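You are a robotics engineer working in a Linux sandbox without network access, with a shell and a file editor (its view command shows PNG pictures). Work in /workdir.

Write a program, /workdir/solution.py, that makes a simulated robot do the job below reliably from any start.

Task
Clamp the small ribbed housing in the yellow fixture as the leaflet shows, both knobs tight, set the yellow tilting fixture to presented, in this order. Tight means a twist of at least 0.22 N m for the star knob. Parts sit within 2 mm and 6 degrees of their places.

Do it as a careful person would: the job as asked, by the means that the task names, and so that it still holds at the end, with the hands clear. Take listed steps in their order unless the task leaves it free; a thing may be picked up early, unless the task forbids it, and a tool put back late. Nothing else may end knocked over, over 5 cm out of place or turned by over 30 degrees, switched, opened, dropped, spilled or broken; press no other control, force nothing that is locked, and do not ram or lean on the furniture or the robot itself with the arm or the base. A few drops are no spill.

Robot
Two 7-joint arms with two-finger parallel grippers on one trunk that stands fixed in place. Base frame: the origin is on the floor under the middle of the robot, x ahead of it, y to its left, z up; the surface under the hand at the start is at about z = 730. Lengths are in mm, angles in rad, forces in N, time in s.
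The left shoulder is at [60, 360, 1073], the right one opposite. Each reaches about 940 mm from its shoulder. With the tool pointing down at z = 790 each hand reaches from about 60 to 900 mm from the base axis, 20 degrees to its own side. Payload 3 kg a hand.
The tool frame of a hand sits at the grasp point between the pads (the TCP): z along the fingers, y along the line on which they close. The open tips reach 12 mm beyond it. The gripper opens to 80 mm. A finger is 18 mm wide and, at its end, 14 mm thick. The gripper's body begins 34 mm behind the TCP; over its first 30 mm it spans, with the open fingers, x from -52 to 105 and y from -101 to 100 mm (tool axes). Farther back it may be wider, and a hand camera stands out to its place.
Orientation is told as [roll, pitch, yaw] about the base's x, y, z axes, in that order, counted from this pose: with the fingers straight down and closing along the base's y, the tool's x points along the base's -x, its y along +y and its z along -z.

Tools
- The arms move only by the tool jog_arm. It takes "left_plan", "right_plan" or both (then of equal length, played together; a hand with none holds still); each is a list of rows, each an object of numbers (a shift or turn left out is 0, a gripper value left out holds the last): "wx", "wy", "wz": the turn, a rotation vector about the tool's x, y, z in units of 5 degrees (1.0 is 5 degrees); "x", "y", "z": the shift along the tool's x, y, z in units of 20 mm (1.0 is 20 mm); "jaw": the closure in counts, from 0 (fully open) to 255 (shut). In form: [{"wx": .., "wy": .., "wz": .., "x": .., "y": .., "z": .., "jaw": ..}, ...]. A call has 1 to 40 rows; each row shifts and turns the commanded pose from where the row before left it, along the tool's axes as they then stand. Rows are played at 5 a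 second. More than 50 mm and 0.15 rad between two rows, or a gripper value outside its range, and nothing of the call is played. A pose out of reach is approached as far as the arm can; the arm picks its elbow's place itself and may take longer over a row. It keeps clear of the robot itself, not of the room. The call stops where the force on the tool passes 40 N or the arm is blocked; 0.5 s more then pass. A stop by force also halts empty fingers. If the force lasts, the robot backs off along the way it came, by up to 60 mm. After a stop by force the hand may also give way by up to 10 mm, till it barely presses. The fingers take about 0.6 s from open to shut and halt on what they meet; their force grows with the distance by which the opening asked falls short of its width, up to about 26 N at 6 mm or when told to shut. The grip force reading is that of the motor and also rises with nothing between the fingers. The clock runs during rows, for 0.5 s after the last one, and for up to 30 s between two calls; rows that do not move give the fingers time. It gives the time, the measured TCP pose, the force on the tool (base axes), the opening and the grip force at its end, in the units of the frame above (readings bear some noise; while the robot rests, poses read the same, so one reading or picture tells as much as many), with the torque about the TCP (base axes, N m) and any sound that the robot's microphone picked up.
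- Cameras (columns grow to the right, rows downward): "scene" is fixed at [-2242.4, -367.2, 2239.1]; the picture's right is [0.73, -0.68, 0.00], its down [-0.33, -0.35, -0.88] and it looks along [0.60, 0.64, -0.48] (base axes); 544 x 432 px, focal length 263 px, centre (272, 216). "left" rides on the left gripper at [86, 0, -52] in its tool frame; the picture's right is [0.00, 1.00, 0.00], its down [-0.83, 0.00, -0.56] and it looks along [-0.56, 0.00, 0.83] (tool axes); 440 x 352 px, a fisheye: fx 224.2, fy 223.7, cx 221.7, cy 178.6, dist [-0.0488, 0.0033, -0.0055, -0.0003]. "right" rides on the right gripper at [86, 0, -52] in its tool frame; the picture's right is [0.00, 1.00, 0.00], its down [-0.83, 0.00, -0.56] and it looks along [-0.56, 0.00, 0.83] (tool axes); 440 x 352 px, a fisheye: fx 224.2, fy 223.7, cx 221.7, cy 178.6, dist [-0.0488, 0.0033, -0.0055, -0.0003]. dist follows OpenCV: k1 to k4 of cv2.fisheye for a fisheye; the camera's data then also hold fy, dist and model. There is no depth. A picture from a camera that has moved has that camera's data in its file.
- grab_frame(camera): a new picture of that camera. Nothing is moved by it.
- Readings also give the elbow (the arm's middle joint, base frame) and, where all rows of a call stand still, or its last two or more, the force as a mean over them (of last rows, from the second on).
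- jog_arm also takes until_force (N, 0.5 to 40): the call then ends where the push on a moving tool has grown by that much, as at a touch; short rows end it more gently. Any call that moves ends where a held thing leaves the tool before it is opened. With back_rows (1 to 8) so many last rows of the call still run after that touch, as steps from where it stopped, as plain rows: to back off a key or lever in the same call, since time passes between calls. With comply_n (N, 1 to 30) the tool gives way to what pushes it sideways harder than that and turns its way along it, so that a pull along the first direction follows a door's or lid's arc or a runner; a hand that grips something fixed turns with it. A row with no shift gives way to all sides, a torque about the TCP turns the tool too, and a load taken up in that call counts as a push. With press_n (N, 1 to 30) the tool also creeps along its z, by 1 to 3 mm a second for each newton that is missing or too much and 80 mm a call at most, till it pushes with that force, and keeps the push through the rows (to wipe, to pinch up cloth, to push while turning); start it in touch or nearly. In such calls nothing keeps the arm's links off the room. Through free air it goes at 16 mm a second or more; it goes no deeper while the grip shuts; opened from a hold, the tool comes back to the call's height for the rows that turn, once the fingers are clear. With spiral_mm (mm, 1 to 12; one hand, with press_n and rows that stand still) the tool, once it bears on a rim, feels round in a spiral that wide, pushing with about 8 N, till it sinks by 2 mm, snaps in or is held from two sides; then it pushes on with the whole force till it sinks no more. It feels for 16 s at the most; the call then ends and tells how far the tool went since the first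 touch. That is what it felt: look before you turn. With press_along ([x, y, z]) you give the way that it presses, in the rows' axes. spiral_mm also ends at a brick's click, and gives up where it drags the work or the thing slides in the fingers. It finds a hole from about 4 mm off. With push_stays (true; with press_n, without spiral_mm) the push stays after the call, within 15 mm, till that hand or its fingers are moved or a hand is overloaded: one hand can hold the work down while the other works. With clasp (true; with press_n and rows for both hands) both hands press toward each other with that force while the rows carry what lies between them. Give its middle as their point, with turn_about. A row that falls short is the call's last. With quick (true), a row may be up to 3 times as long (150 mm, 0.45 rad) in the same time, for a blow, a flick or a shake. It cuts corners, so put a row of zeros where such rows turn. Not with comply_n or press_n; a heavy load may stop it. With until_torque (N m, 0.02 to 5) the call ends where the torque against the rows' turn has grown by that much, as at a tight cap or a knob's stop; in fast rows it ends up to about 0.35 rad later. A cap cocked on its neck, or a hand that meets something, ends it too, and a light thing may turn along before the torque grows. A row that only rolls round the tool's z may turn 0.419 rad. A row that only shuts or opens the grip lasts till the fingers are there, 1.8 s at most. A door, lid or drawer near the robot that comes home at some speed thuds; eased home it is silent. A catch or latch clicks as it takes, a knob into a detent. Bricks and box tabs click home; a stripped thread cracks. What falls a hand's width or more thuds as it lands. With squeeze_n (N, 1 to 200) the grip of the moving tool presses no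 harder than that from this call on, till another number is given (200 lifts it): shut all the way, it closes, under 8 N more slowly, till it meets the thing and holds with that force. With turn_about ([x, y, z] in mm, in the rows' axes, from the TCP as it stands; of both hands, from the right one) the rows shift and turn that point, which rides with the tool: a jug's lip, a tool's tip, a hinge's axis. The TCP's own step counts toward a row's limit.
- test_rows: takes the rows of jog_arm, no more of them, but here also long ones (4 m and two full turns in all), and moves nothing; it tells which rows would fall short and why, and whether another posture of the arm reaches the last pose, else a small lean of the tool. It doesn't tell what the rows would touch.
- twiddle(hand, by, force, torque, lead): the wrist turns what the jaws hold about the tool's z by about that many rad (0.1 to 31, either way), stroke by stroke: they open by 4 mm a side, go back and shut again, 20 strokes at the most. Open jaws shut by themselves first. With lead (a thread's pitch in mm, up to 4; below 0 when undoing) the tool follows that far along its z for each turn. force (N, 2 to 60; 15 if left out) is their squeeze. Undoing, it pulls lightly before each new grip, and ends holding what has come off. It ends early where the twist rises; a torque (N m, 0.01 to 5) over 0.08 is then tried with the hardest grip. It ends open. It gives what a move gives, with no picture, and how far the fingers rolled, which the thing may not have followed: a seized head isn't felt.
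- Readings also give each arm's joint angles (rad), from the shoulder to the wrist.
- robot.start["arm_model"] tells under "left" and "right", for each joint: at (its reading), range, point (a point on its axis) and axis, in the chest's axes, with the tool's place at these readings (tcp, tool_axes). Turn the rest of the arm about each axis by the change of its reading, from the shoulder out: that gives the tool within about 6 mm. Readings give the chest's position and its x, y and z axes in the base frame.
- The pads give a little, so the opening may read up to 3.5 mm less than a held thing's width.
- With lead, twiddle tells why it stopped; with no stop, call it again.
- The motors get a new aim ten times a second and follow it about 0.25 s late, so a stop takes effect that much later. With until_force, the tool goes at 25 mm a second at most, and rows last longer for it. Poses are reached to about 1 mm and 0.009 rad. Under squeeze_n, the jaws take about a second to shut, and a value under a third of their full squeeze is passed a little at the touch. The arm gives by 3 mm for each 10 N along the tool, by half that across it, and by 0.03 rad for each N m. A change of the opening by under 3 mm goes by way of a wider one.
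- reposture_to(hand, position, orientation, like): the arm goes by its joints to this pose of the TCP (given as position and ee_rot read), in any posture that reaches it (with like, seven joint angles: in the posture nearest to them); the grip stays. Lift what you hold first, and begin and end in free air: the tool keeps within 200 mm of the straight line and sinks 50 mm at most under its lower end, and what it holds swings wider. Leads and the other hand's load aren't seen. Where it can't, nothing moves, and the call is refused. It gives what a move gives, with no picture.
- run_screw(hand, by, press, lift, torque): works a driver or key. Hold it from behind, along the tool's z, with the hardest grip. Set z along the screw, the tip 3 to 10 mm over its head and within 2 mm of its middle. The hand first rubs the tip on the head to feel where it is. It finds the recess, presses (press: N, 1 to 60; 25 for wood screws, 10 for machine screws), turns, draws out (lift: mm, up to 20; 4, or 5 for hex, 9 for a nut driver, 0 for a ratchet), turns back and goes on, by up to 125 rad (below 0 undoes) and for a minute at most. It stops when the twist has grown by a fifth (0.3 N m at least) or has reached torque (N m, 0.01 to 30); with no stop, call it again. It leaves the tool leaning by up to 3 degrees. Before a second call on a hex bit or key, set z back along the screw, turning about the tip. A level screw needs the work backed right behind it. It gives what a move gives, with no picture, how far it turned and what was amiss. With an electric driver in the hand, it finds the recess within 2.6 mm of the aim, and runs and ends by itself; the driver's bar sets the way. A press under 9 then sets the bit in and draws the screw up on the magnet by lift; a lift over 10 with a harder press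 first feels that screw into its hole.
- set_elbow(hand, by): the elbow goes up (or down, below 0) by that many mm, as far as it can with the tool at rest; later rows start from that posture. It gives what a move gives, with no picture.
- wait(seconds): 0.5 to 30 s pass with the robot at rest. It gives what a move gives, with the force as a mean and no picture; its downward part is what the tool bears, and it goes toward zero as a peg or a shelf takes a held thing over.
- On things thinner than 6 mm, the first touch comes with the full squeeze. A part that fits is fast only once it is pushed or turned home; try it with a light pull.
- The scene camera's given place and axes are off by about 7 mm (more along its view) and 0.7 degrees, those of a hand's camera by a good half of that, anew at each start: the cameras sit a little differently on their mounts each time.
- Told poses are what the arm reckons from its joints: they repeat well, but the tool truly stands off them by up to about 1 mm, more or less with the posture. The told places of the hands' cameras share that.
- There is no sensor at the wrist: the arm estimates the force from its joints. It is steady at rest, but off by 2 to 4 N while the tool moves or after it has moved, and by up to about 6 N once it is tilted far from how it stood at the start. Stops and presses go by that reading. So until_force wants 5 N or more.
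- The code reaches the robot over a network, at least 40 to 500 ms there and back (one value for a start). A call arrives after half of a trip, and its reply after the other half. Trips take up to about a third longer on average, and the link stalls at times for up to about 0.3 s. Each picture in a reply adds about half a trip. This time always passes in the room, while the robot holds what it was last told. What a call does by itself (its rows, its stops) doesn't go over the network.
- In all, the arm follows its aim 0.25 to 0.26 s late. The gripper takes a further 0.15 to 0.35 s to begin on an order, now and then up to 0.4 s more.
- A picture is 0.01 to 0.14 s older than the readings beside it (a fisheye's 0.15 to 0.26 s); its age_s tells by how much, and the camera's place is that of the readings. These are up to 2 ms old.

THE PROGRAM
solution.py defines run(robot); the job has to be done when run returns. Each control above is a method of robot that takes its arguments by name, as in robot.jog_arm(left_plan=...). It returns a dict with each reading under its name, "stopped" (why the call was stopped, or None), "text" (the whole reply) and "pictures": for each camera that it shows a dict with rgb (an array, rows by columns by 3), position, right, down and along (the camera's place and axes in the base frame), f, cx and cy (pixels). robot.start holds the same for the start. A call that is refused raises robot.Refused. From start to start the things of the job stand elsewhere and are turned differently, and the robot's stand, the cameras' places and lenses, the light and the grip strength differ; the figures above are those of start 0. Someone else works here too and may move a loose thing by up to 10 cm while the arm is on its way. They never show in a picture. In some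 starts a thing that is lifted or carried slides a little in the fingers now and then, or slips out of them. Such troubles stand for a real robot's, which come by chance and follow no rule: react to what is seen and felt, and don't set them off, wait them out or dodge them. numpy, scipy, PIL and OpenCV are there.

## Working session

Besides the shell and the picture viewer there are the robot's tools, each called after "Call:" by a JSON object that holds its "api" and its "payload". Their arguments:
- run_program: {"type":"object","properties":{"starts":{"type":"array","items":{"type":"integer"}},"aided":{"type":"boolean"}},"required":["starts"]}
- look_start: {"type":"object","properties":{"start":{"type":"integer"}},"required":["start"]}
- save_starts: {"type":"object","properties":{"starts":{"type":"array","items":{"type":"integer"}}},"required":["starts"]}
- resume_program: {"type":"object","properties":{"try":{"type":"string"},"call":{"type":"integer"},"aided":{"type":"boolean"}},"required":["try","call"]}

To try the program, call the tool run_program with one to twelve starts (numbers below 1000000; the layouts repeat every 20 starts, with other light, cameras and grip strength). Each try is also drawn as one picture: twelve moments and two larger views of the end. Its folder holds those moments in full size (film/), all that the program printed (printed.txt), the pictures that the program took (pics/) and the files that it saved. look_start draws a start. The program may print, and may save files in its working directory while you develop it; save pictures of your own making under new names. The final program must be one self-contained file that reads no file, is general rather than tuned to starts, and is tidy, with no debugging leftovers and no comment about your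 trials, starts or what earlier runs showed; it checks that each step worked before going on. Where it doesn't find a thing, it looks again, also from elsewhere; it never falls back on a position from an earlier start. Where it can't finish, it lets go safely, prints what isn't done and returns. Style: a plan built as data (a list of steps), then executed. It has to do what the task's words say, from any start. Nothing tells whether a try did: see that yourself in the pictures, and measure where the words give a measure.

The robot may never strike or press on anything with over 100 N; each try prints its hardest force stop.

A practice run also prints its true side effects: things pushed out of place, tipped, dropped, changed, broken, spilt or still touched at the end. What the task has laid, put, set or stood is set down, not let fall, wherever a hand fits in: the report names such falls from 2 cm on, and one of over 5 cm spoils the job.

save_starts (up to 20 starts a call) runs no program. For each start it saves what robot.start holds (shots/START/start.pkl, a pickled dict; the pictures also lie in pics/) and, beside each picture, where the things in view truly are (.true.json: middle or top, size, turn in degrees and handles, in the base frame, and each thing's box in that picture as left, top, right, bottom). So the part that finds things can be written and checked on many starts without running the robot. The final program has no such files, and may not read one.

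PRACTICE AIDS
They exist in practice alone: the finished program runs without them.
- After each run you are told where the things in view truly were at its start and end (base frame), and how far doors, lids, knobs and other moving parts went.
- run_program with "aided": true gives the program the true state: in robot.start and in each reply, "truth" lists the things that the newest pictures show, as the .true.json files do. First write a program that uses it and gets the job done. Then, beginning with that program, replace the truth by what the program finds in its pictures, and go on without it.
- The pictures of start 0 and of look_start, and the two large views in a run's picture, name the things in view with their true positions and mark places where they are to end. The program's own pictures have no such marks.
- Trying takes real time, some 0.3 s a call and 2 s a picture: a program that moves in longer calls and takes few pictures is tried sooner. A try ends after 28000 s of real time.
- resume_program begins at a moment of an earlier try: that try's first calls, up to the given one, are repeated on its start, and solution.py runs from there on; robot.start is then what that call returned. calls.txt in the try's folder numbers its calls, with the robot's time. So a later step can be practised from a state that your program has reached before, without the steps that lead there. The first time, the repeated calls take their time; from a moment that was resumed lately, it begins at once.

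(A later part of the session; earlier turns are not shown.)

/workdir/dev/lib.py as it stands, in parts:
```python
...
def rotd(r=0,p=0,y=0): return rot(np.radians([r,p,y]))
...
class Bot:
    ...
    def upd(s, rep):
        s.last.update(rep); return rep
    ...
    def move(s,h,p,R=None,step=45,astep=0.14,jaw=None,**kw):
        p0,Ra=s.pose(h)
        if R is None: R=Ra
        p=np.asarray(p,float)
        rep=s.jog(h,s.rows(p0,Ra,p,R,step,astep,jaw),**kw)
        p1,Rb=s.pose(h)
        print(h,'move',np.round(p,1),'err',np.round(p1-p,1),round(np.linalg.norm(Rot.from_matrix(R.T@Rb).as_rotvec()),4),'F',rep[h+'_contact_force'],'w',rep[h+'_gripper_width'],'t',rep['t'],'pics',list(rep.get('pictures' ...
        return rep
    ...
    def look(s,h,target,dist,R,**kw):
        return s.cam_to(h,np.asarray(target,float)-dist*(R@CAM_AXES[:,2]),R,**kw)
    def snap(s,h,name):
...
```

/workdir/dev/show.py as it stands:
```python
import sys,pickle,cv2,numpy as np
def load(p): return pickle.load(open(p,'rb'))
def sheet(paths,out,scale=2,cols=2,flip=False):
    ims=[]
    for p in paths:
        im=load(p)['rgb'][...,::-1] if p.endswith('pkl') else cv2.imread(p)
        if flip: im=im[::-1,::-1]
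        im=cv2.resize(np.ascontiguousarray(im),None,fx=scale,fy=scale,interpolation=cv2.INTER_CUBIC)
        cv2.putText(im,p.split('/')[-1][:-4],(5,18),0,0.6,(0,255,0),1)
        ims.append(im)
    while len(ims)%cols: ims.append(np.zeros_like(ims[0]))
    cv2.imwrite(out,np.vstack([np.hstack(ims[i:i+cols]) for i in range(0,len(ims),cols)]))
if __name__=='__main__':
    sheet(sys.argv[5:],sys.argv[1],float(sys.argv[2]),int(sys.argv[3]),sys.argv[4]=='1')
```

View /workdir/dev/a.png

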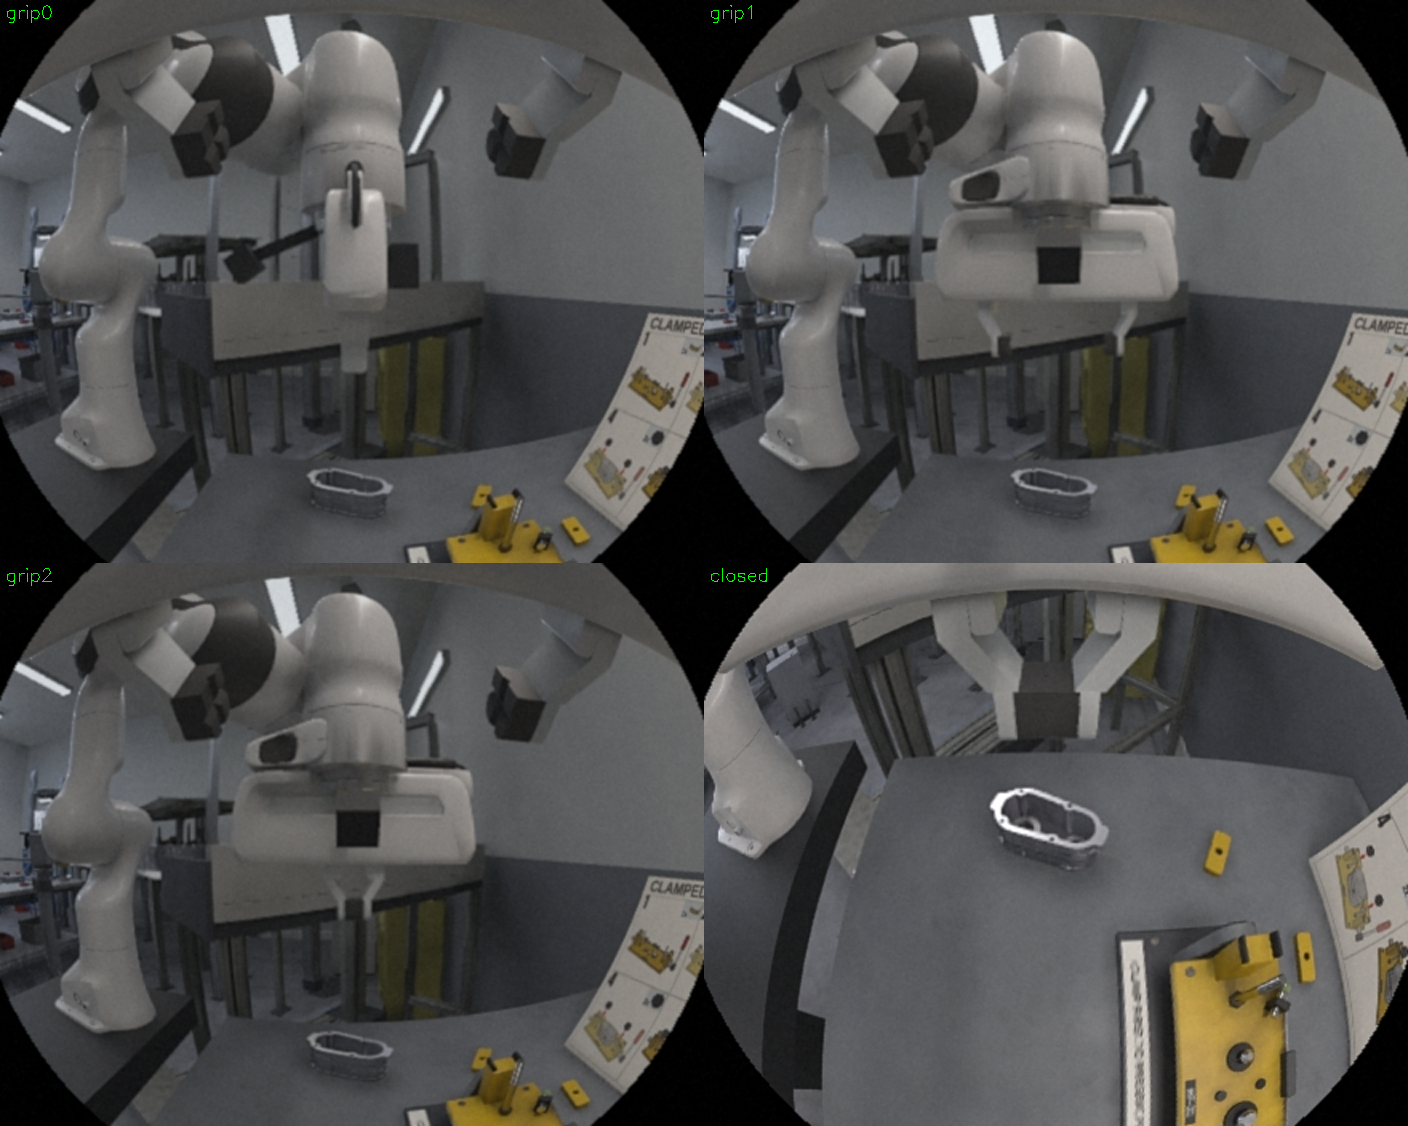

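View /workdir/dev/b.png

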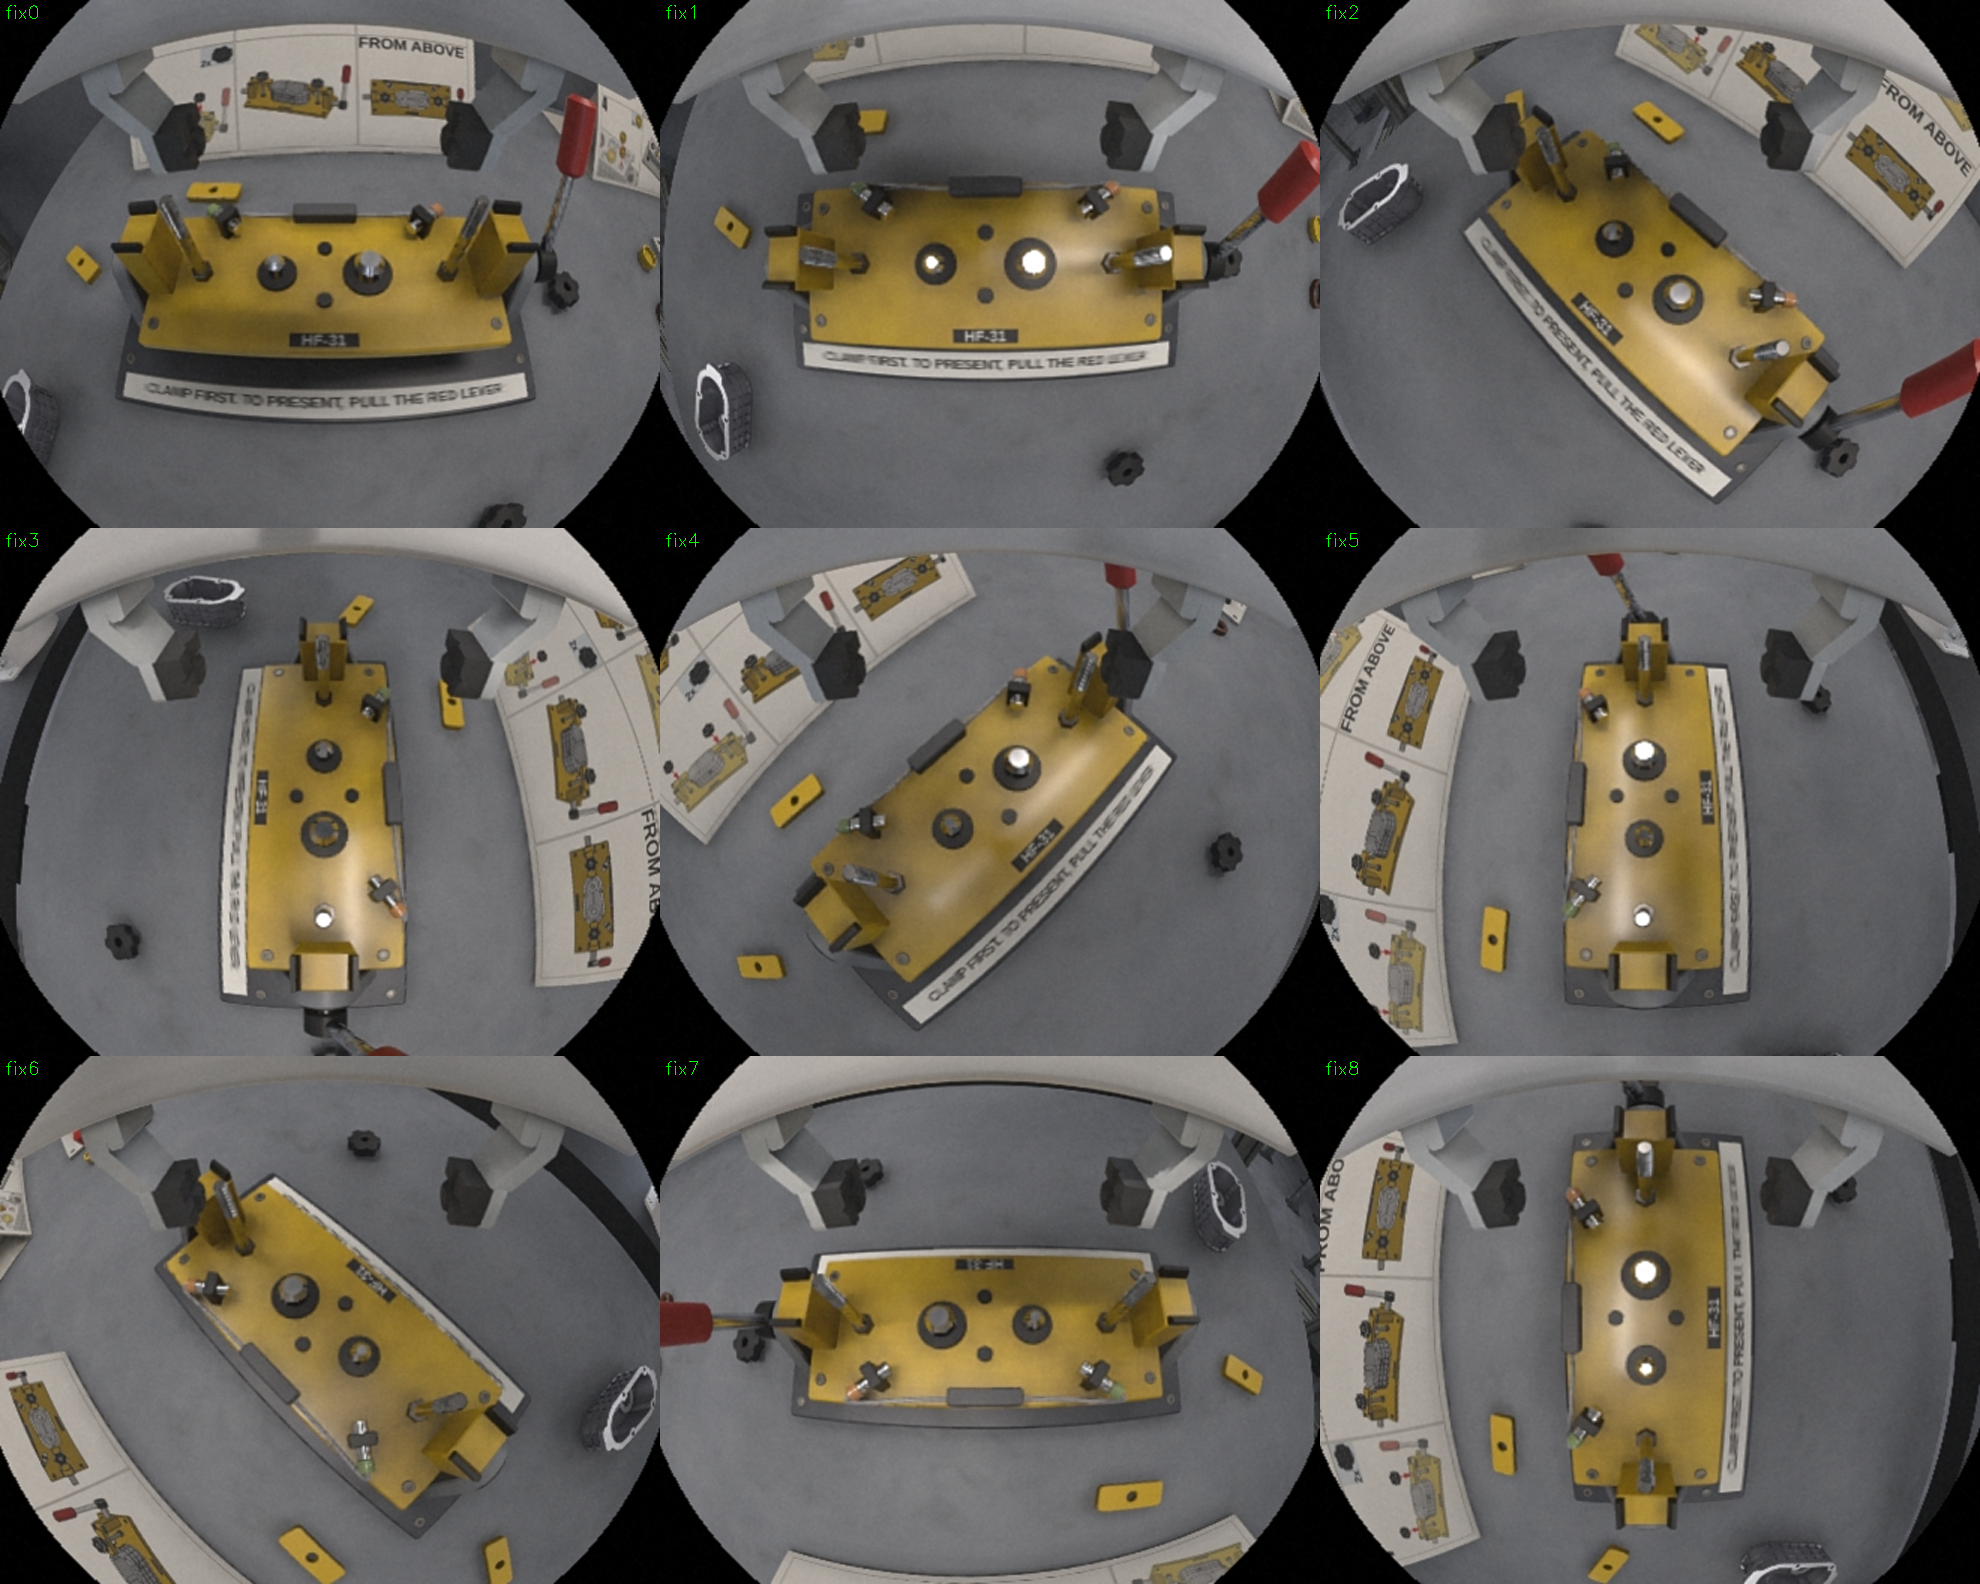

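View /workdir/dev/c.png

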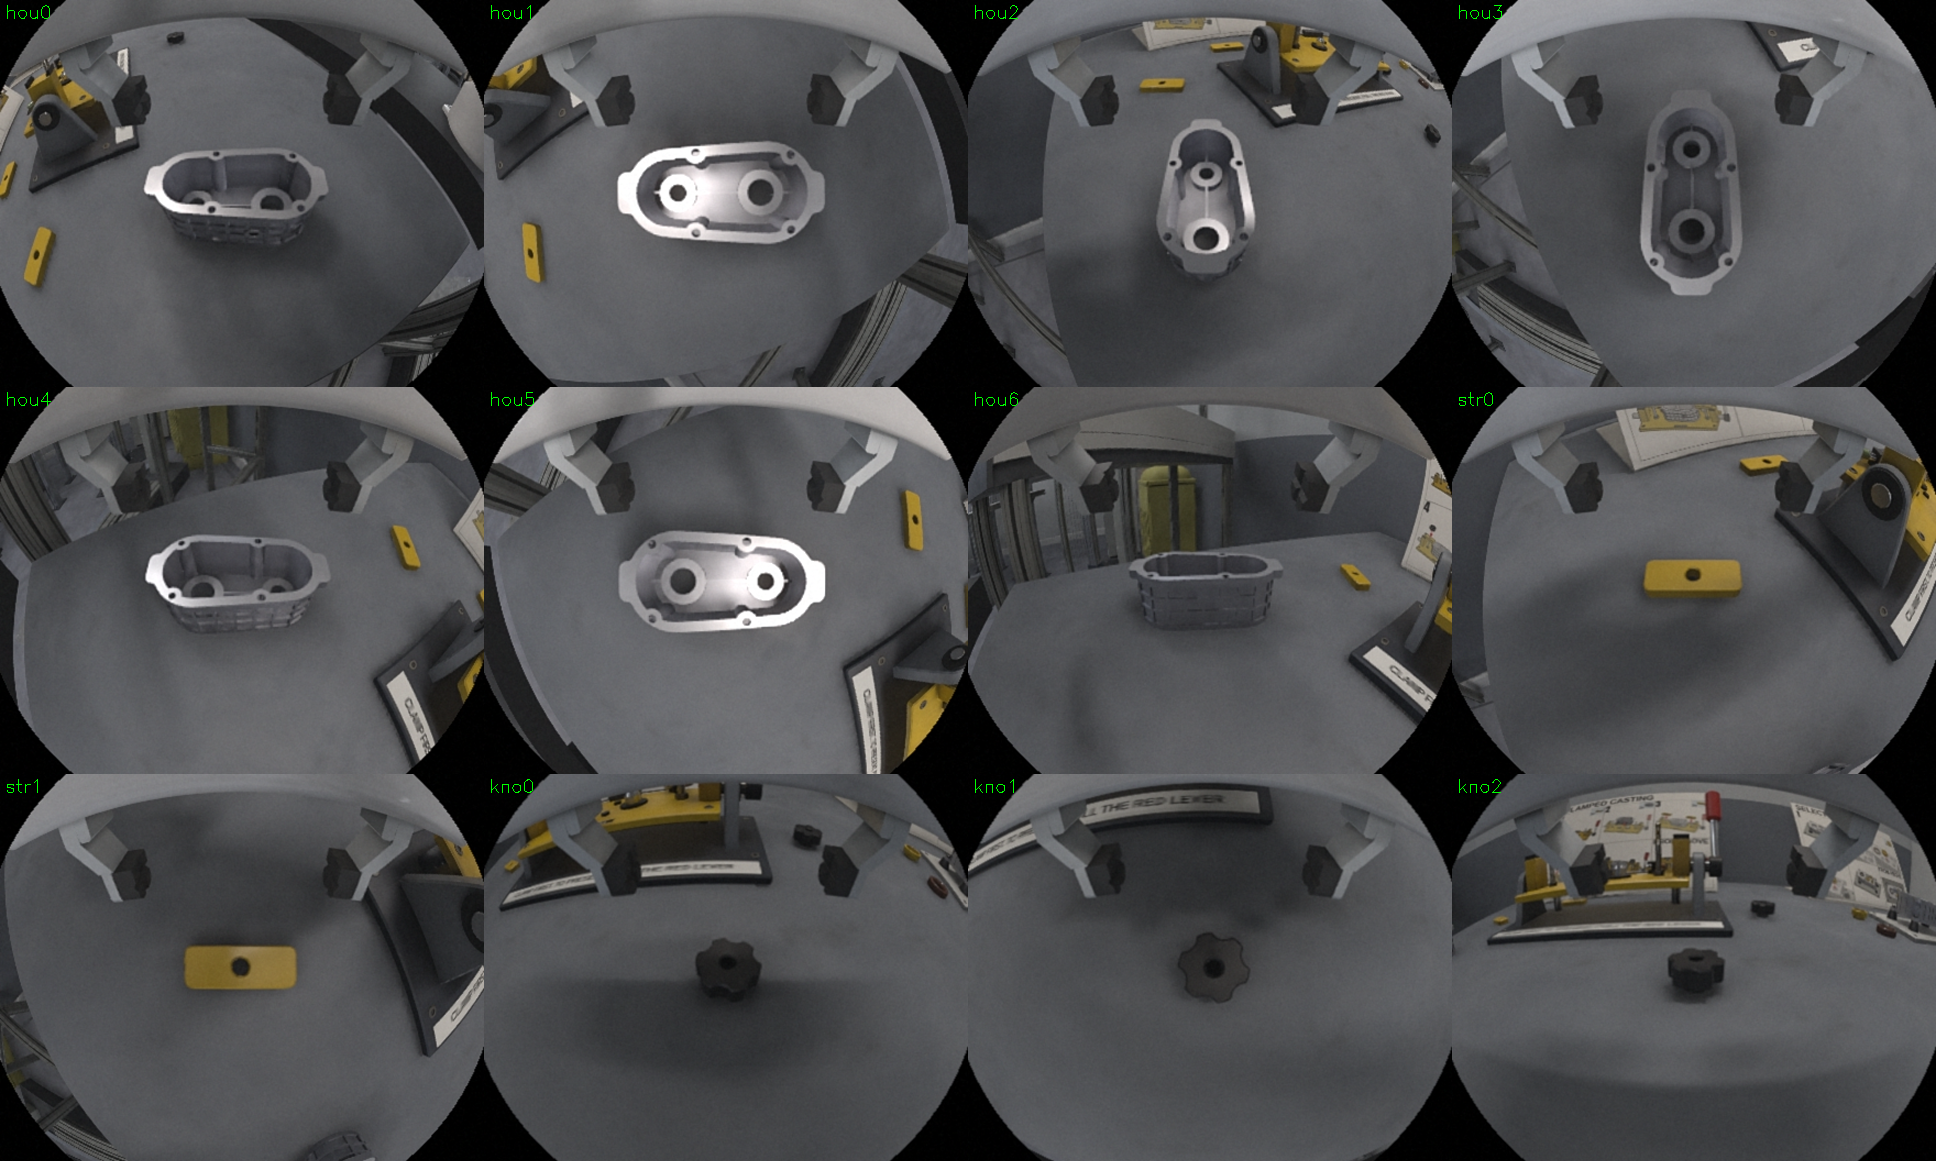

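```bash
cd /workdir; cat > dev/geo.py <<'EOF'
import pickle, numpy as np, cv2
from scipy.spatial.transform import Rotation as Rot
from scipy.optimize import least_squares
from scipy.ndimage import map_coordinates, gaussian_filter
def load(p): return pickle.load(open(p,'rb'))
def campose(pic,off=None):
    A=np.array([pic['right'],pic['down'],pic['along']],float).T
    u,_,vt=np.linalg.svd(A); A=u@vt
    c=np.array(pic['position'],float)
    if off is not None:
        c=c+A@off[:3]; A=A@Rot.from_rotvec(np.radians(off[3:6])).as_matrix()
    return c,A
def project(pic,P,off=None):
    c,A=campose(pic,off)
    q=(np.asarray(P,float)-c)@A
    r=np.hypot(q[...,0],q[...,1])+1e-9
    th=np.arctan2(r,q[...,2]); k=pic['dist']; t2=th*th
    d=th*(1+t2*(k[0]+t2*(k[1]+t2*(k[2]+t2*k[3]))))
    s=1+(off[6]/100 if off is not None and len(off)>6 else 0)
    return np.stack([s*pic['f']*d*q[...,0]/r+pic['cx']-0.5,s*pic['fy']*d*q[...,1]/r+pic['cy']-0.5],-1)
def ray(pic,uv,off=None):
    c,A=campose(pic,off); uv=np.asarray(uv,float)
    x=(uv[...,0]+0.5-pic['cx'])/pic['f']; y=(uv[...,1]+0.5-pic['cy'])/pic['fy']
    d=np.hypot(x,y)+1e-12; th=d.copy(); k=pic['dist']
    for _ in range(10):
        t2=th*th; th=d/(1+t2*(k[0]+t2*(k[1]+t2*(k[2]+t2*k[3]))))
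    v=np.stack([np.sin(th)*x/d,np.sin(th)*y/d,np.cos(th)],-1)
    return c,v@A.T
def sample(im,uv): return cv2.remap(im,uv[...,0].astype(np.float32),uv[...,1].astype(np.float32),cv2.INTER_CUBIC)
def plane(o,u,v,ur,vr,res):
    a=np.arange(ur[0],ur[1]+1e-6,res); b=np.arange(vr[1],vr[0]-1e-6,-res)
    U,V=np.meshgrid(a,b)
    return np.asarray(o,float)+U[...,None]*np.asarray(u,float)+V[...,None]*np.asarray(v,float)
def ortho(pic,o,u,v,ur,vr,res,off=None,grid=10,gain=1.0):
    im=sample(pic['rgb'],project(pic,plane(o,u,v,ur,vr,res),off))[...,::-1].copy()
    im=np.clip(im*gain,0,255).astype(np.uint8)
    return gridon(im,ur,vr,res,grid)
def gridon(im,ur,vr,res,grid):
    if grid:
        for a in range(int(np.ceil(ur[0]/grid))*grid,int(ur[1])+1,grid):
            x=int(round((a-ur[0])/res)); cv2.putText(im,str(a),(x-8,10),0,0.35,(0,255,0),1)
            for b in range(int(np.ceil(vr[0]/grid))*grid,int(vr[1])+1,grid):
                y=int(round((vr[1]-b)/res)); cv2.drawMarker(im,(x,y),(255,255,0),cv2.MARKER_CROSS,5)
        for b in range(int(np.ceil(vr[0]/grid))*grid,int(vr[1])+1,grid):
            cv2.putText(im,str(b),(0,int(round((vr[1]-b)/res))+4),0,0.35,(0,255,0),1)
    return im
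def yel(rgb):
    f=rgb.astype(np.float32); return ((f[...,0]+f[...,1])/2-f[...,2])/(f.mean(-1)+20)
EOF
cat > dev/g1.py <<'EOF'
from geo import *
pics=[load(f'../runs/004_start6/fix{i}.pkl') for i in range(9)]
print({k:v for k,v in pics[0].items() if k!='rgb'})
for p in pics[:3]:
    c,A=campose(p); print(p['R'].T@(c-p['tcp']), (p['R'].T@A).round(4).tolist())
def stack(x,sig,res=1.0):
    P=plane([628,32,x[6]],[0,-1,0],[1,0,0],(-60,60),(-55,25),res)
    return np.array([sample(gaussian_filter(yel(p['rgb']),sig),project(p,P,x[:6])) for p in pics])
best=[(np.abs((s:=stack(np.r_[np.zeros(6),z],1))-np.median(s,0)).mean(),z) for z in range(760,800,2)]
print(min(best))
x=np.r_[np.zeros(6),min(best)[1]]
for sig in (3,2,1,1):
    def res(x):
        s=stack(x,sig); s=s-gaussian_filter(s,(0,8,8)); return (s-s.mean(0)).ravel()
    x=least_squares(res,x,loss='cauchy',f_scale=0.05,diff_step=None,x_scale=1,jac=lambda x:np.array([(res(x+e*0.2)-res(x-e*0.2))/0.4 for e in np.eye(7)]).T,max_nfev=15).x
    print(x.round(2))
np.save('off6L.npy',x[:6])
ur,vr=(-135,135),(-70,70)
P=plane([628,32,x[6]],[0,-1,0],[1,0,0],ur,vr,0.16)
im=np.median([sample(p['rgb'],project(p,P,x[:6])) for p in pics],0).astype(np.uint8)[...,::-1].copy()
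cv2.imwrite('a.png',gridon(im,ur,vr,0.16,10))
EOF
cd dev; python3 g1.py
```

```text
{'position': array([515.8,  32.2, 966.7]), 'right': array([-0.0014,  1.    , -0.001 ]), 'down': array([0.8287, 0.0017, 0.5597]), 'along': array([ 0.5597, -0.    , -0.8287]), 'f': 224.2, 'cx': 221.7, 'cy': 178.6, 'fy': 223.7, 'dist': array([-0.0488,  0.0033, -0.0055, -0.0003]), 'model': 'fisheye', 'age_s': 0.201, 'tcp': array([601.5,  31.3, 914. ]), 'R': array([[-0.9999935 , -0.00200599, -0.00299598],
       [-0.00199999,  0.99999599, -0.00200599],
       [ 0.003     , -0.00199999, -0.9999935 ]]), 'width': 80.0, 'truth': None}
[ 85.85574272   0.96651067 -52.44470706] [[-0.0006, -0.827, -0.5622], [1.0, -0.0011, 0.0005], [-0.001, -0.5622, 0.827]]
[ 86.03959246   0.99148225 -53.13092783] [[-0.0003, -0.8278, -0.561], [1.0, -0.0013, 0.0015], [-0.002, -0.561, 0.8278]]
[ 85.41262333   0.47716478 -52.88048874] [[0.0003, -0.8268, -0.5625], [1.0, -0.0005, 0.0013], [-0.0014, -0.5625, 0.8268]]
(np.float32(0.09708666), 780)
[-4.5000e-01  1.7300e+00 -1.0570e+01 -1.0000e-02 -2.1000e-01 -1.8000e+00
  7.8632e+02]
[-1.0100e+00  7.3000e-01 -2.3420e+01 -2.7000e-01 -1.2000e-01 -9.3000e-01
  7.8623e+02]
[-1.1800e+00 -2.0000e-01 -2.6260e+01 -4.9000e-01 -1.0000e-01 -4.0000e-02
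  7.8654e+02]
[-1.1800e+00 -2.0000e-01 -2.6260e+01 -4.9000e-01 -1.0000e-01 -4.0000e-02
  7.8654e+02]
```

View /workdir/dev/a.png

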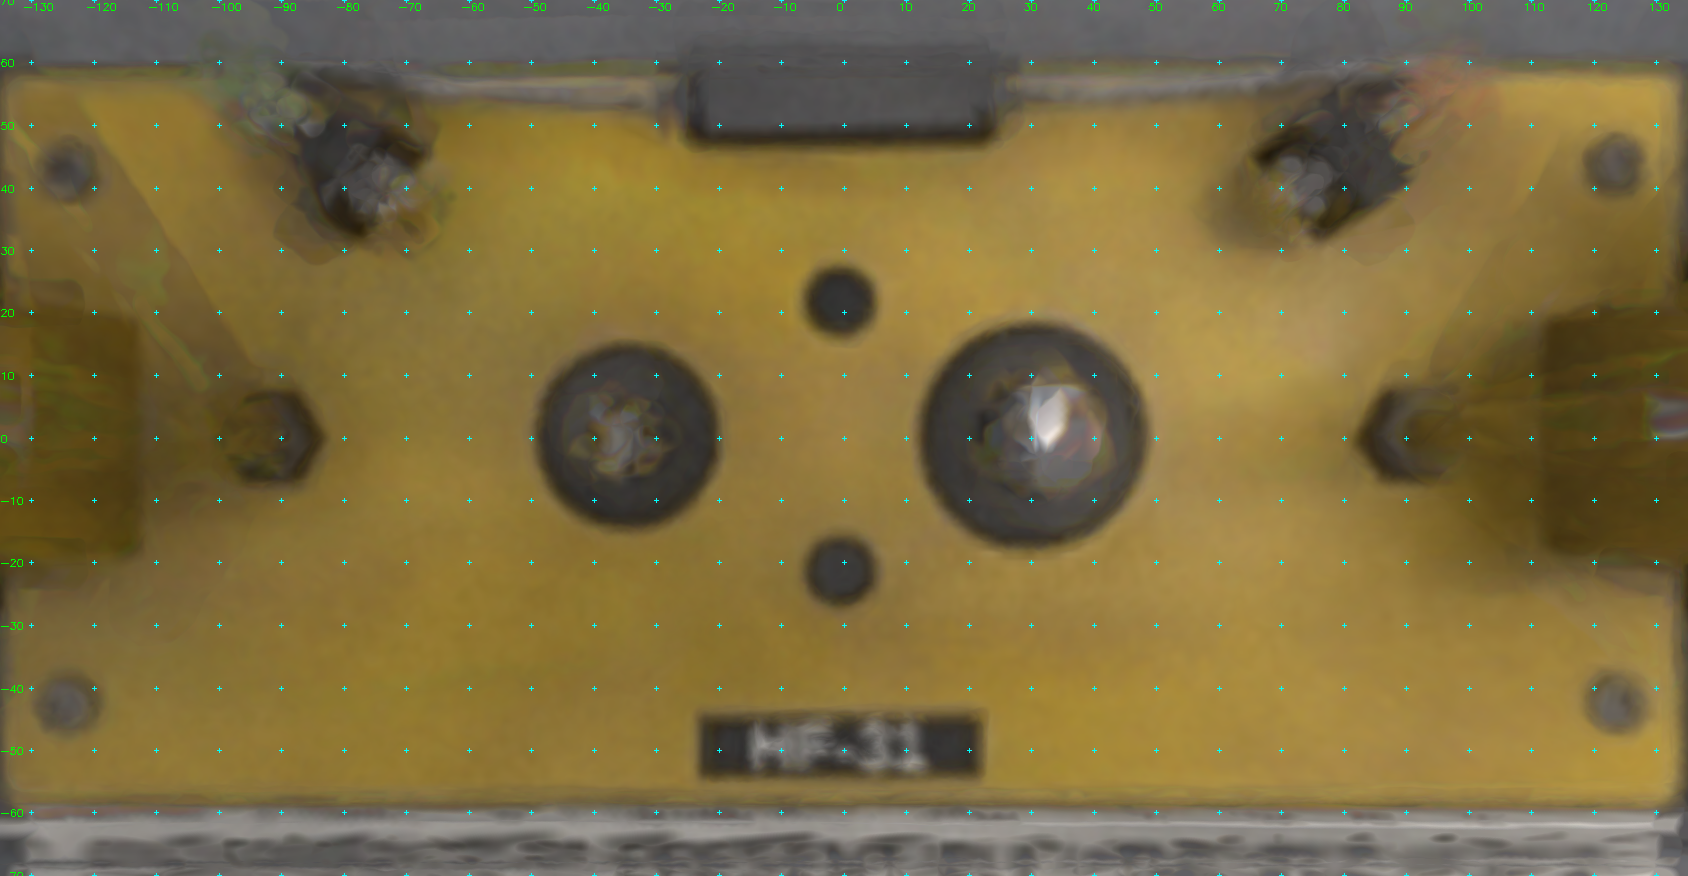

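```bash
cd /workdir; cat > dev/e3.py <<'EOF'
def run(robot):
    b=Bot(robot)
    b.move('right',[400,-400,1100],rotd())
    F=np.array([628,32,800.])
    i=9
    b.move('left',[550,100,1050],rotd(0,0,0),jaw=0)
    for yaw,pitch,dist,dx,dy in ((0,30,300,0,0),(0,30,200,0,90),(0,30,220,0,-90),(0,30,200,-70,0),(0,20,200,60,0),(0,0,300,0,60),(0,0,160,-30,0),(0,-30,200,0,0),(0,-30,200,0,80),(0,-30,200,0,-80)):
        b.look('left',F+[dx,dy,0],dist,rotd(0,pitch,yaw)); b.upd(robot.wait(seconds=0.5)); b.snap('left',f'fix{i}'); i+=1
    b.move('left',[500,350,1100],rotd(0,0,0))
    b.move('right',[560,-330,1000],rotd(0,0,90))
    b.look('right',[640,-121,860],210,rotd(0,-45,90)); b.upd(robot.wait(seconds=0.5)); b.snap('right','lev0')
    b.move('right',[560,-330,1000],rotd(0,0,0))
    b.look('right',[640,-121,860],200,rotd(0,-40,0)); b.upd(robot.wait(seconds=0.5)); b.snap('right','lev1')
EOF
cat dev/lib.py dev/e3.py > solution.py
```

```text
(no output)
```

Call:
{"api": "run_program", "payload": {"starts": [6]}}

```text
start 6: the program ran to its end; ended at 57 s after 41 calls; force stops 0; side effects: none; picture: runs/005_start6/film.png
truly, at the start (base frame, mm): small ribbed housing middle [476.0, 304.0, 752.0], turned 157.0 degrees; clamp strap middle [757.0, 147.0, 735.0], turned -95.0 degrees; clamp strap middle [668.0, 285.0, 735.0], turned 61.0 degrees; star knob middle [633.0, -191.0, 740.0], turned 128.0 degrees; star knob middle [445.0, -93.0, 740.0], turned 47.0 degrees; yellow tilting fixture middle [631.0, 18.0, 795.0], turned to -0.0 degrees (shut 0.0, open 40.0); wide bore plug middle [673.0, -403.0, 738.0], turned -90.0 degrees; oil seal middle [588.0, -403.0, 736.0], turned -90.0 degrees
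truly, at the end (base frame, mm): small ribbed housing middle [476.0, 304.0, 752.0], turned 157.0 degrees; clamp strap middle [668.0, 285.0, 735.0], turned 61.0 degrees; star knob middle [633.0, -191.0, 740.0], turned 128.0 degrees; star knob middle [445.0, -93.0, 740.0], turned 47.0 degrees; yellow tilting fixture middle [631.0, 18.0, 795.0], turned to -0.0 degrees (shut 0.0, open 40.0); oil seal middle [588.0, -403.0, 736.0], turned -90.0 degrees; wide bore plug middle [673.0, -403.0, 738.0], turned -90.0 degrees; leaflet middle [915.0, 67.0, 863.0], turned -88.0 degrees
truly, parts that move: yellow tilting fixture turns from 0 (shut) to 40 (open) degrees: -0 at the start, -0 to -0 on the way, -0 at the end
right move [ 400. -400. 1100.] err [ 0.7  0.8 -0.8] 0.0028 F [0.3, -0.9, 1.3] w 80.0 t 2.8 pics []
left move [ 550.  100. 1050.] err [-0.6 -0.3  0.4] 0.0028 F [0.5, 1.6, 0.8] w 80.0 t 4.8 pics []
left move [ 654.3   32.  1011.2] err [-0.4 -0.9  0.7] 0.0045 F [-0.6, -0.5, 2.3] w 80.0 t 6.5 pics []
left move [661.7 122.  911.4] err [-0.5  0.1  0.4] 0.0037 F [-0.6, 0.3, 0.8] w 80.0 t 9.6 pics []
left move [660.2 -58.  931.4] err [-0.1 48.5 -5.8] 0.002 F [1.2, -1.4, 1.0] w 80.0 t 13.1 pics []
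left move [591.7  32.  911.4] err [-0.3  0.   0.4] 0.008 F [-0.2, -1.9, 1.3] w 80.0 t 16.6 pics []
left move [701.8  32.  915.6] err [-0.3  0.  -0.7] 0.0056 F [-1.2, -0.5, 1.1] w 80.0 t 19.8 pics []
left move [545.2  92.  996. ] err [ 0.8 -1.3 -0.3] 0.002 F [-1.9, 0.3, 0.1] w 80.0 t 24.0 pics []
left move [594.   32.  880.3] err [0.1 0.5 1. ] 0.002 F [0.4, 0.5, 1.1] w 80.0 t 28.1 pics []
left move [548.3  32.  884.9] err [-0.8  0.1 -0.4] 0.003 F [0.0, 0.4, 2.4] w 80.0 t 31.4 pics []
left move [548.3 112.  884.9] err [-0.5  0.6  0. ] 0.0026 F [0.7, 0.6, 0.3] w 80.0 t 34.5 pics []
left move [548.3 -48.  884.9] err [ 0.5 -0.6 -0.1] 0.0074 F [-0.1, 1.9, 0.8] w 80.0 t 37.7 pics []
left move [ 500.  350. 1100.] err [-0.3 -0.8  0.4] 0.005 F [-0.5, -1.4, 1.6] w 80.0 t 42.3 pics []
right move [ 560. -330. 1000.] err [-0.8 -1.6  0.4] 0.0087 F [0.0, 0.0, 1.4] w 80.0 t 46.2 pics []
right move [ 640.  -229.7  923.2] err [-0.4  0.4  0.2] 0.0022 F [2.4, -5.5, 0.8] w 80.0 t 48.3 pics []
right move [ 560. -330. 1000.] err [ 0.8 -0.3 -0.6] 0.005 F [-0.5, -1.4, 1.1] w 80.0 t 53.5 pics []
right move [ 546.8 -121.   929.8] err [-1.5 -0.1  0.5] 0.0064 F [-0.1, 0.3, 1.1] w 80.0 t 55.6 pics []
```

```bash
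cd /workdir/dev; cat > g1.py <<'EOF'
from geo import *
np.set_printoptions(suppress=True)
pics=[load(f'../runs/004_start6/fix{i}.pkl') for i in range(9)]+[load(f'../runs/005_start6/fix{i}.pkl') for i in range(9,16)]
def stack(x,Y,res=0.7):
    P=plane([628,32,x[6]],[0,-1,0],[1,0,0],(-55,55),(-49,25),res)
    return np.array([sample(y,project(p,P,x[:6])) for p,y in zip(pics,Y)])
x=np.r_[np.zeros(6),783]
for sig in (2,1,0.7):
    Y=[gaussian_filter(yel(p['rgb']),sig) for p in pics]
    def res(x):
        s=stack(x,Y); s=s/gaussian_filter(s,(0,15,15)); return (s-s.mean(0)).ravel()
    x=least_squares(res,x,loss='cauchy',f_scale=0.1,jac=lambda x:np.array([(res(x+e*0.2)-res(x-e*0.2))/0.4 for e in np.eye(7)]).T,max_nfev=25).x
    print(x.round(2))
np.save('off6L.npy',x[:6])
ur,vr=(-135,135),(-70,70)
P=plane([628,32,x[6]],[0,-1,0],[1,0,0],ur,vr,0.16)
im=np.median([sample(p['rgb'],project(p,P,x[:6])) for p in pics],0).astype(np.uint8)[...,::-1].copy()
cv2.imwrite('a.png',gridon(im,ur,vr,0.16,10))
EOF
python3 g1.py; D=../runs/005_start6; python3 show.py b.png 1.5 3 1 $D/fix1[5678].pkl $D/lev?.pkl
```

```text
[ -1.88   2.29   0.61   0.13   0.1    0.16 788.27]
[ -1.94   2.05   0.88   0.08   0.12   0.13 788.32]
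[ -1.94   2.     0.93   0.07   0.12   0.13 788.32]
```

View /workdir/dev/a.png

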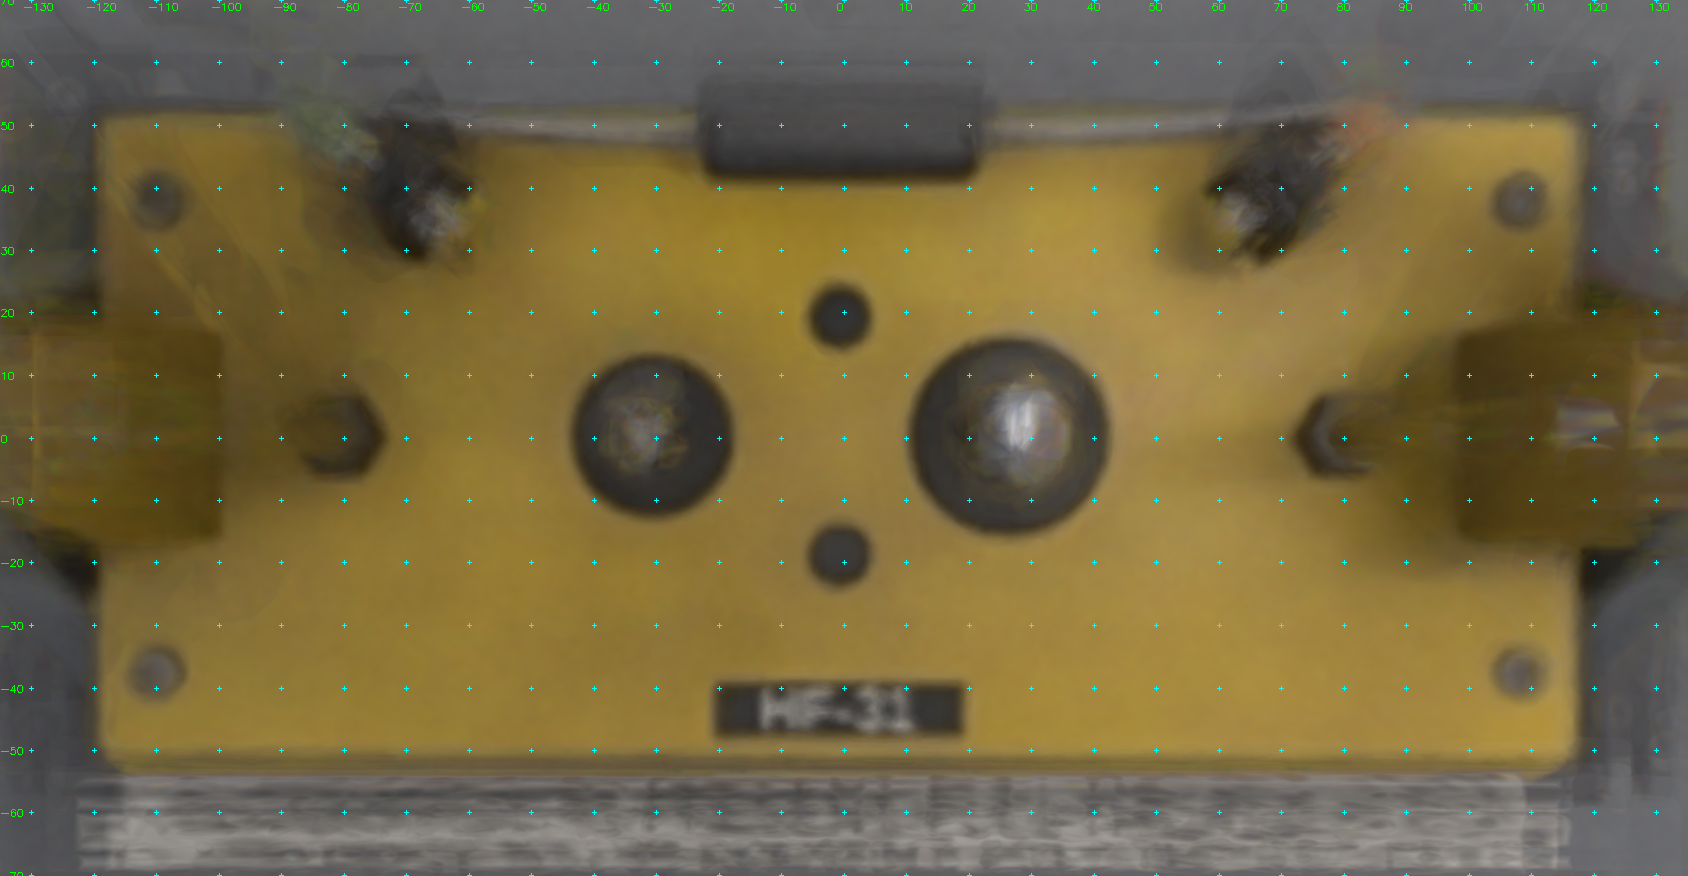

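View /workdir/dev/b.png

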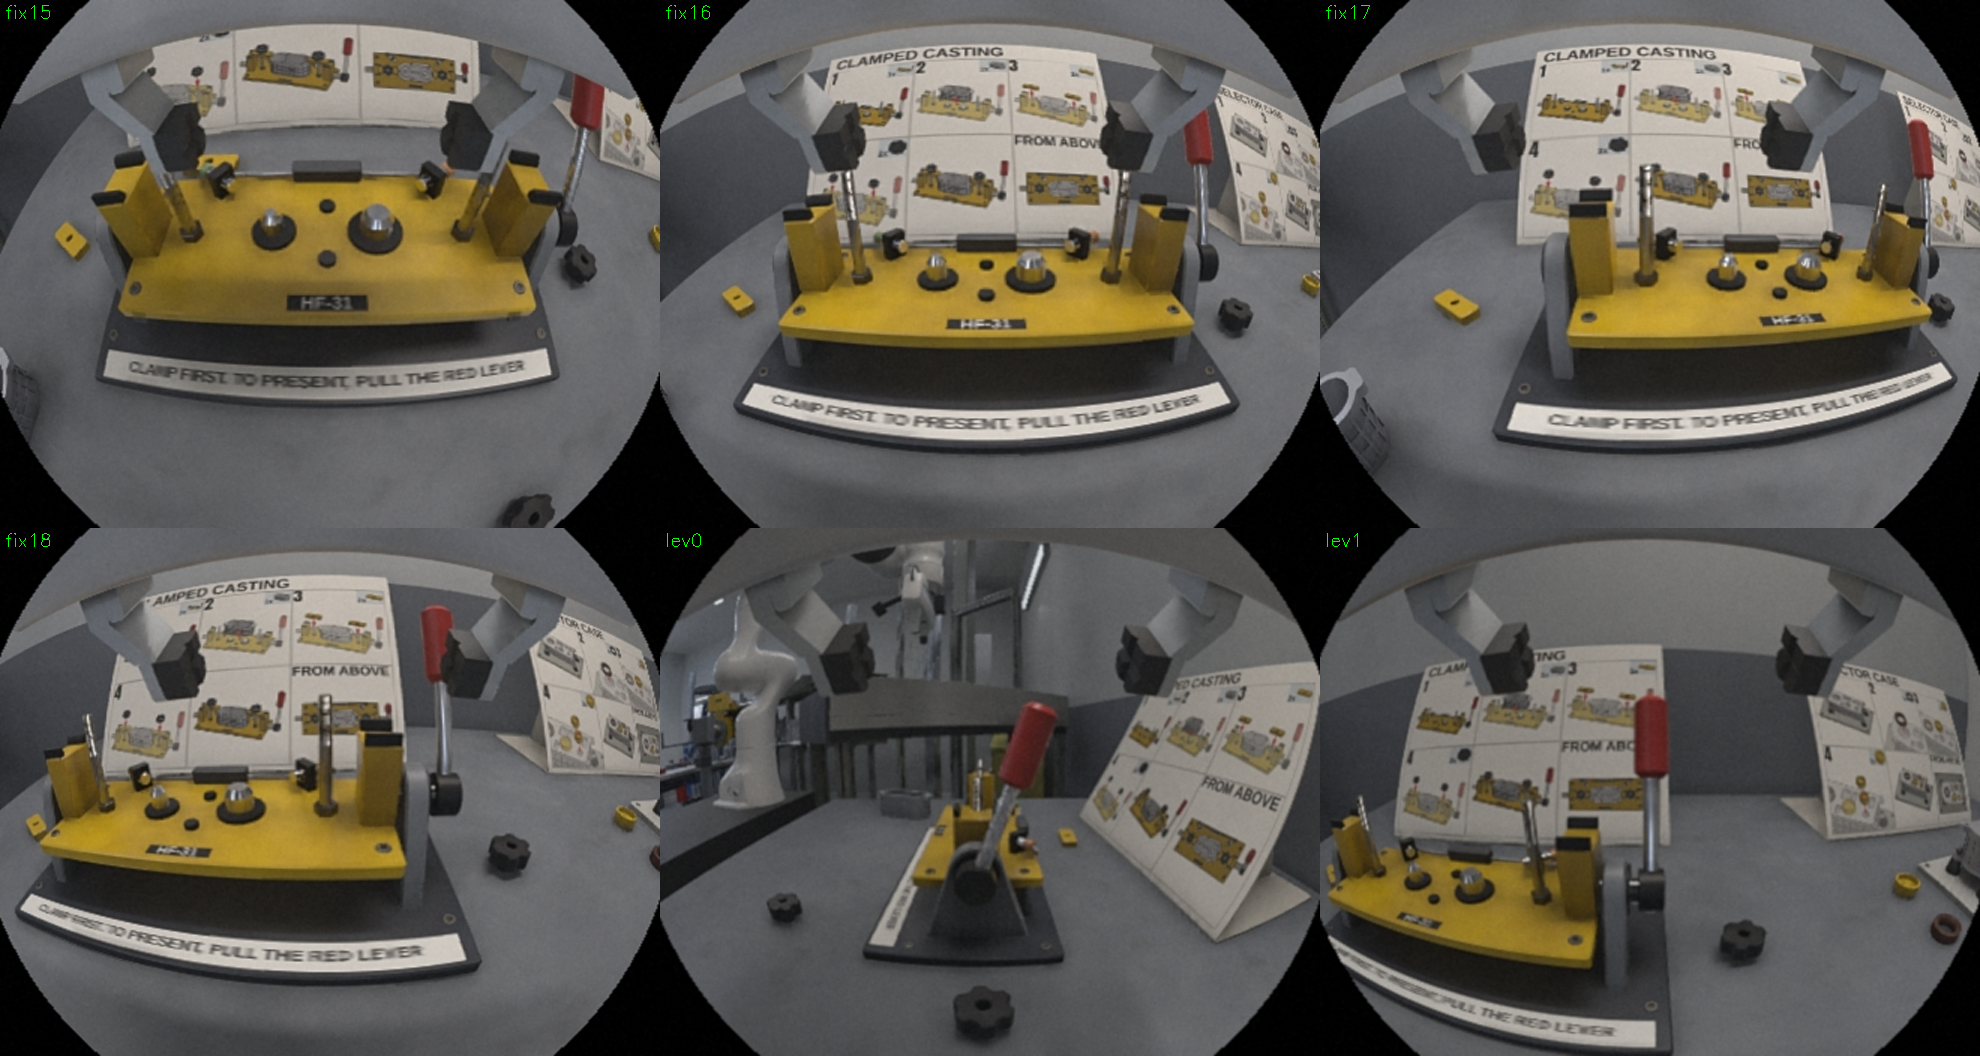

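```bash
cd /workdir/dev; cat > g2.py <<'EOF'
from geo import *
off=np.load('off6L.npy')
L=lambda n,r='005':load(f'../runs/{r}_start6/{n}.pkl')
o=[628.2,32.6,0]
a=ortho(L('fix17'),o,[0,-1,0],[0,0,1],(-140,0),(770,880),0.17,off,gain=1.3)
b=ortho(L('fix18'),o,[0,-1,0],[0,0,1],(0,170),(770,880),0.17,off,gain=1.3)
top=np.hstack([a,b])
c=ortho(L('lev0'),[628,-121,0],[1,0,0],[0,0,1],(-60,90),(770,935),0.25,None,gain=1.3)
d=ortho(L('kno2','004'),[445,-93,0],[0,-1,0],[0,0,1],(-30,30),(715,775),0.1,None,gain=2.5)
e=ortho(L('kno1','004'),[445,-93,751],[0,-1,0],[1,0,0],(-30,30),(-30,30),0.1,None,gain=2.5)
W=top.shape[1]; bot=np.zeros((c.shape[0],W,3),np.uint8); x=0
for im in (c,d,e): bot[:im.shape[0],x:x+im.shape[1]]=im; x+=im.shape[1]
cv2.imwrite('a.png',np.vstack([top,bot]))
u=np.array([np.cos(np.radians(157)),np.sin(np.radians(157)),0]); v=np.cross([0,0,1],u)
H=[L(f'hou{i}','004') for i in range(7)]
ims=[]
for z in (774,741):
    ur,vr=(-70,70),(-36,36)
    P=plane([476,304,z],u,v,ur,vr,0.15)
    im=np.mean([sample(H[i]['rgb'],project(H[i],P,off)) for i in ((0,1,2,3,4,5) if z>770 else (1,3,5))],0).astype(np.uint8)[...,::-1].copy()
    ims.append(gridon(im,ur,vr,0.15,10))
s=ortho(H[6],[476,304,0],u,[0,0,1],(-70,70),(712,784),0.15,off,gain=1.5)
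u=np.array([np.cos(np.radians(61)),np.sin(np.radians(61)),0]); v=np.cross([0,0,1],u)
t=ortho(L('str1','004'),[668,285,740],u,v,(-35,35),(-18,18),0.075,off)
cv2.imwrite('b.png',np.vstack([np.hstack(ims),np.hstack([s,t])]))
EOF
python3 g2.py
```

```text
(no output)
```

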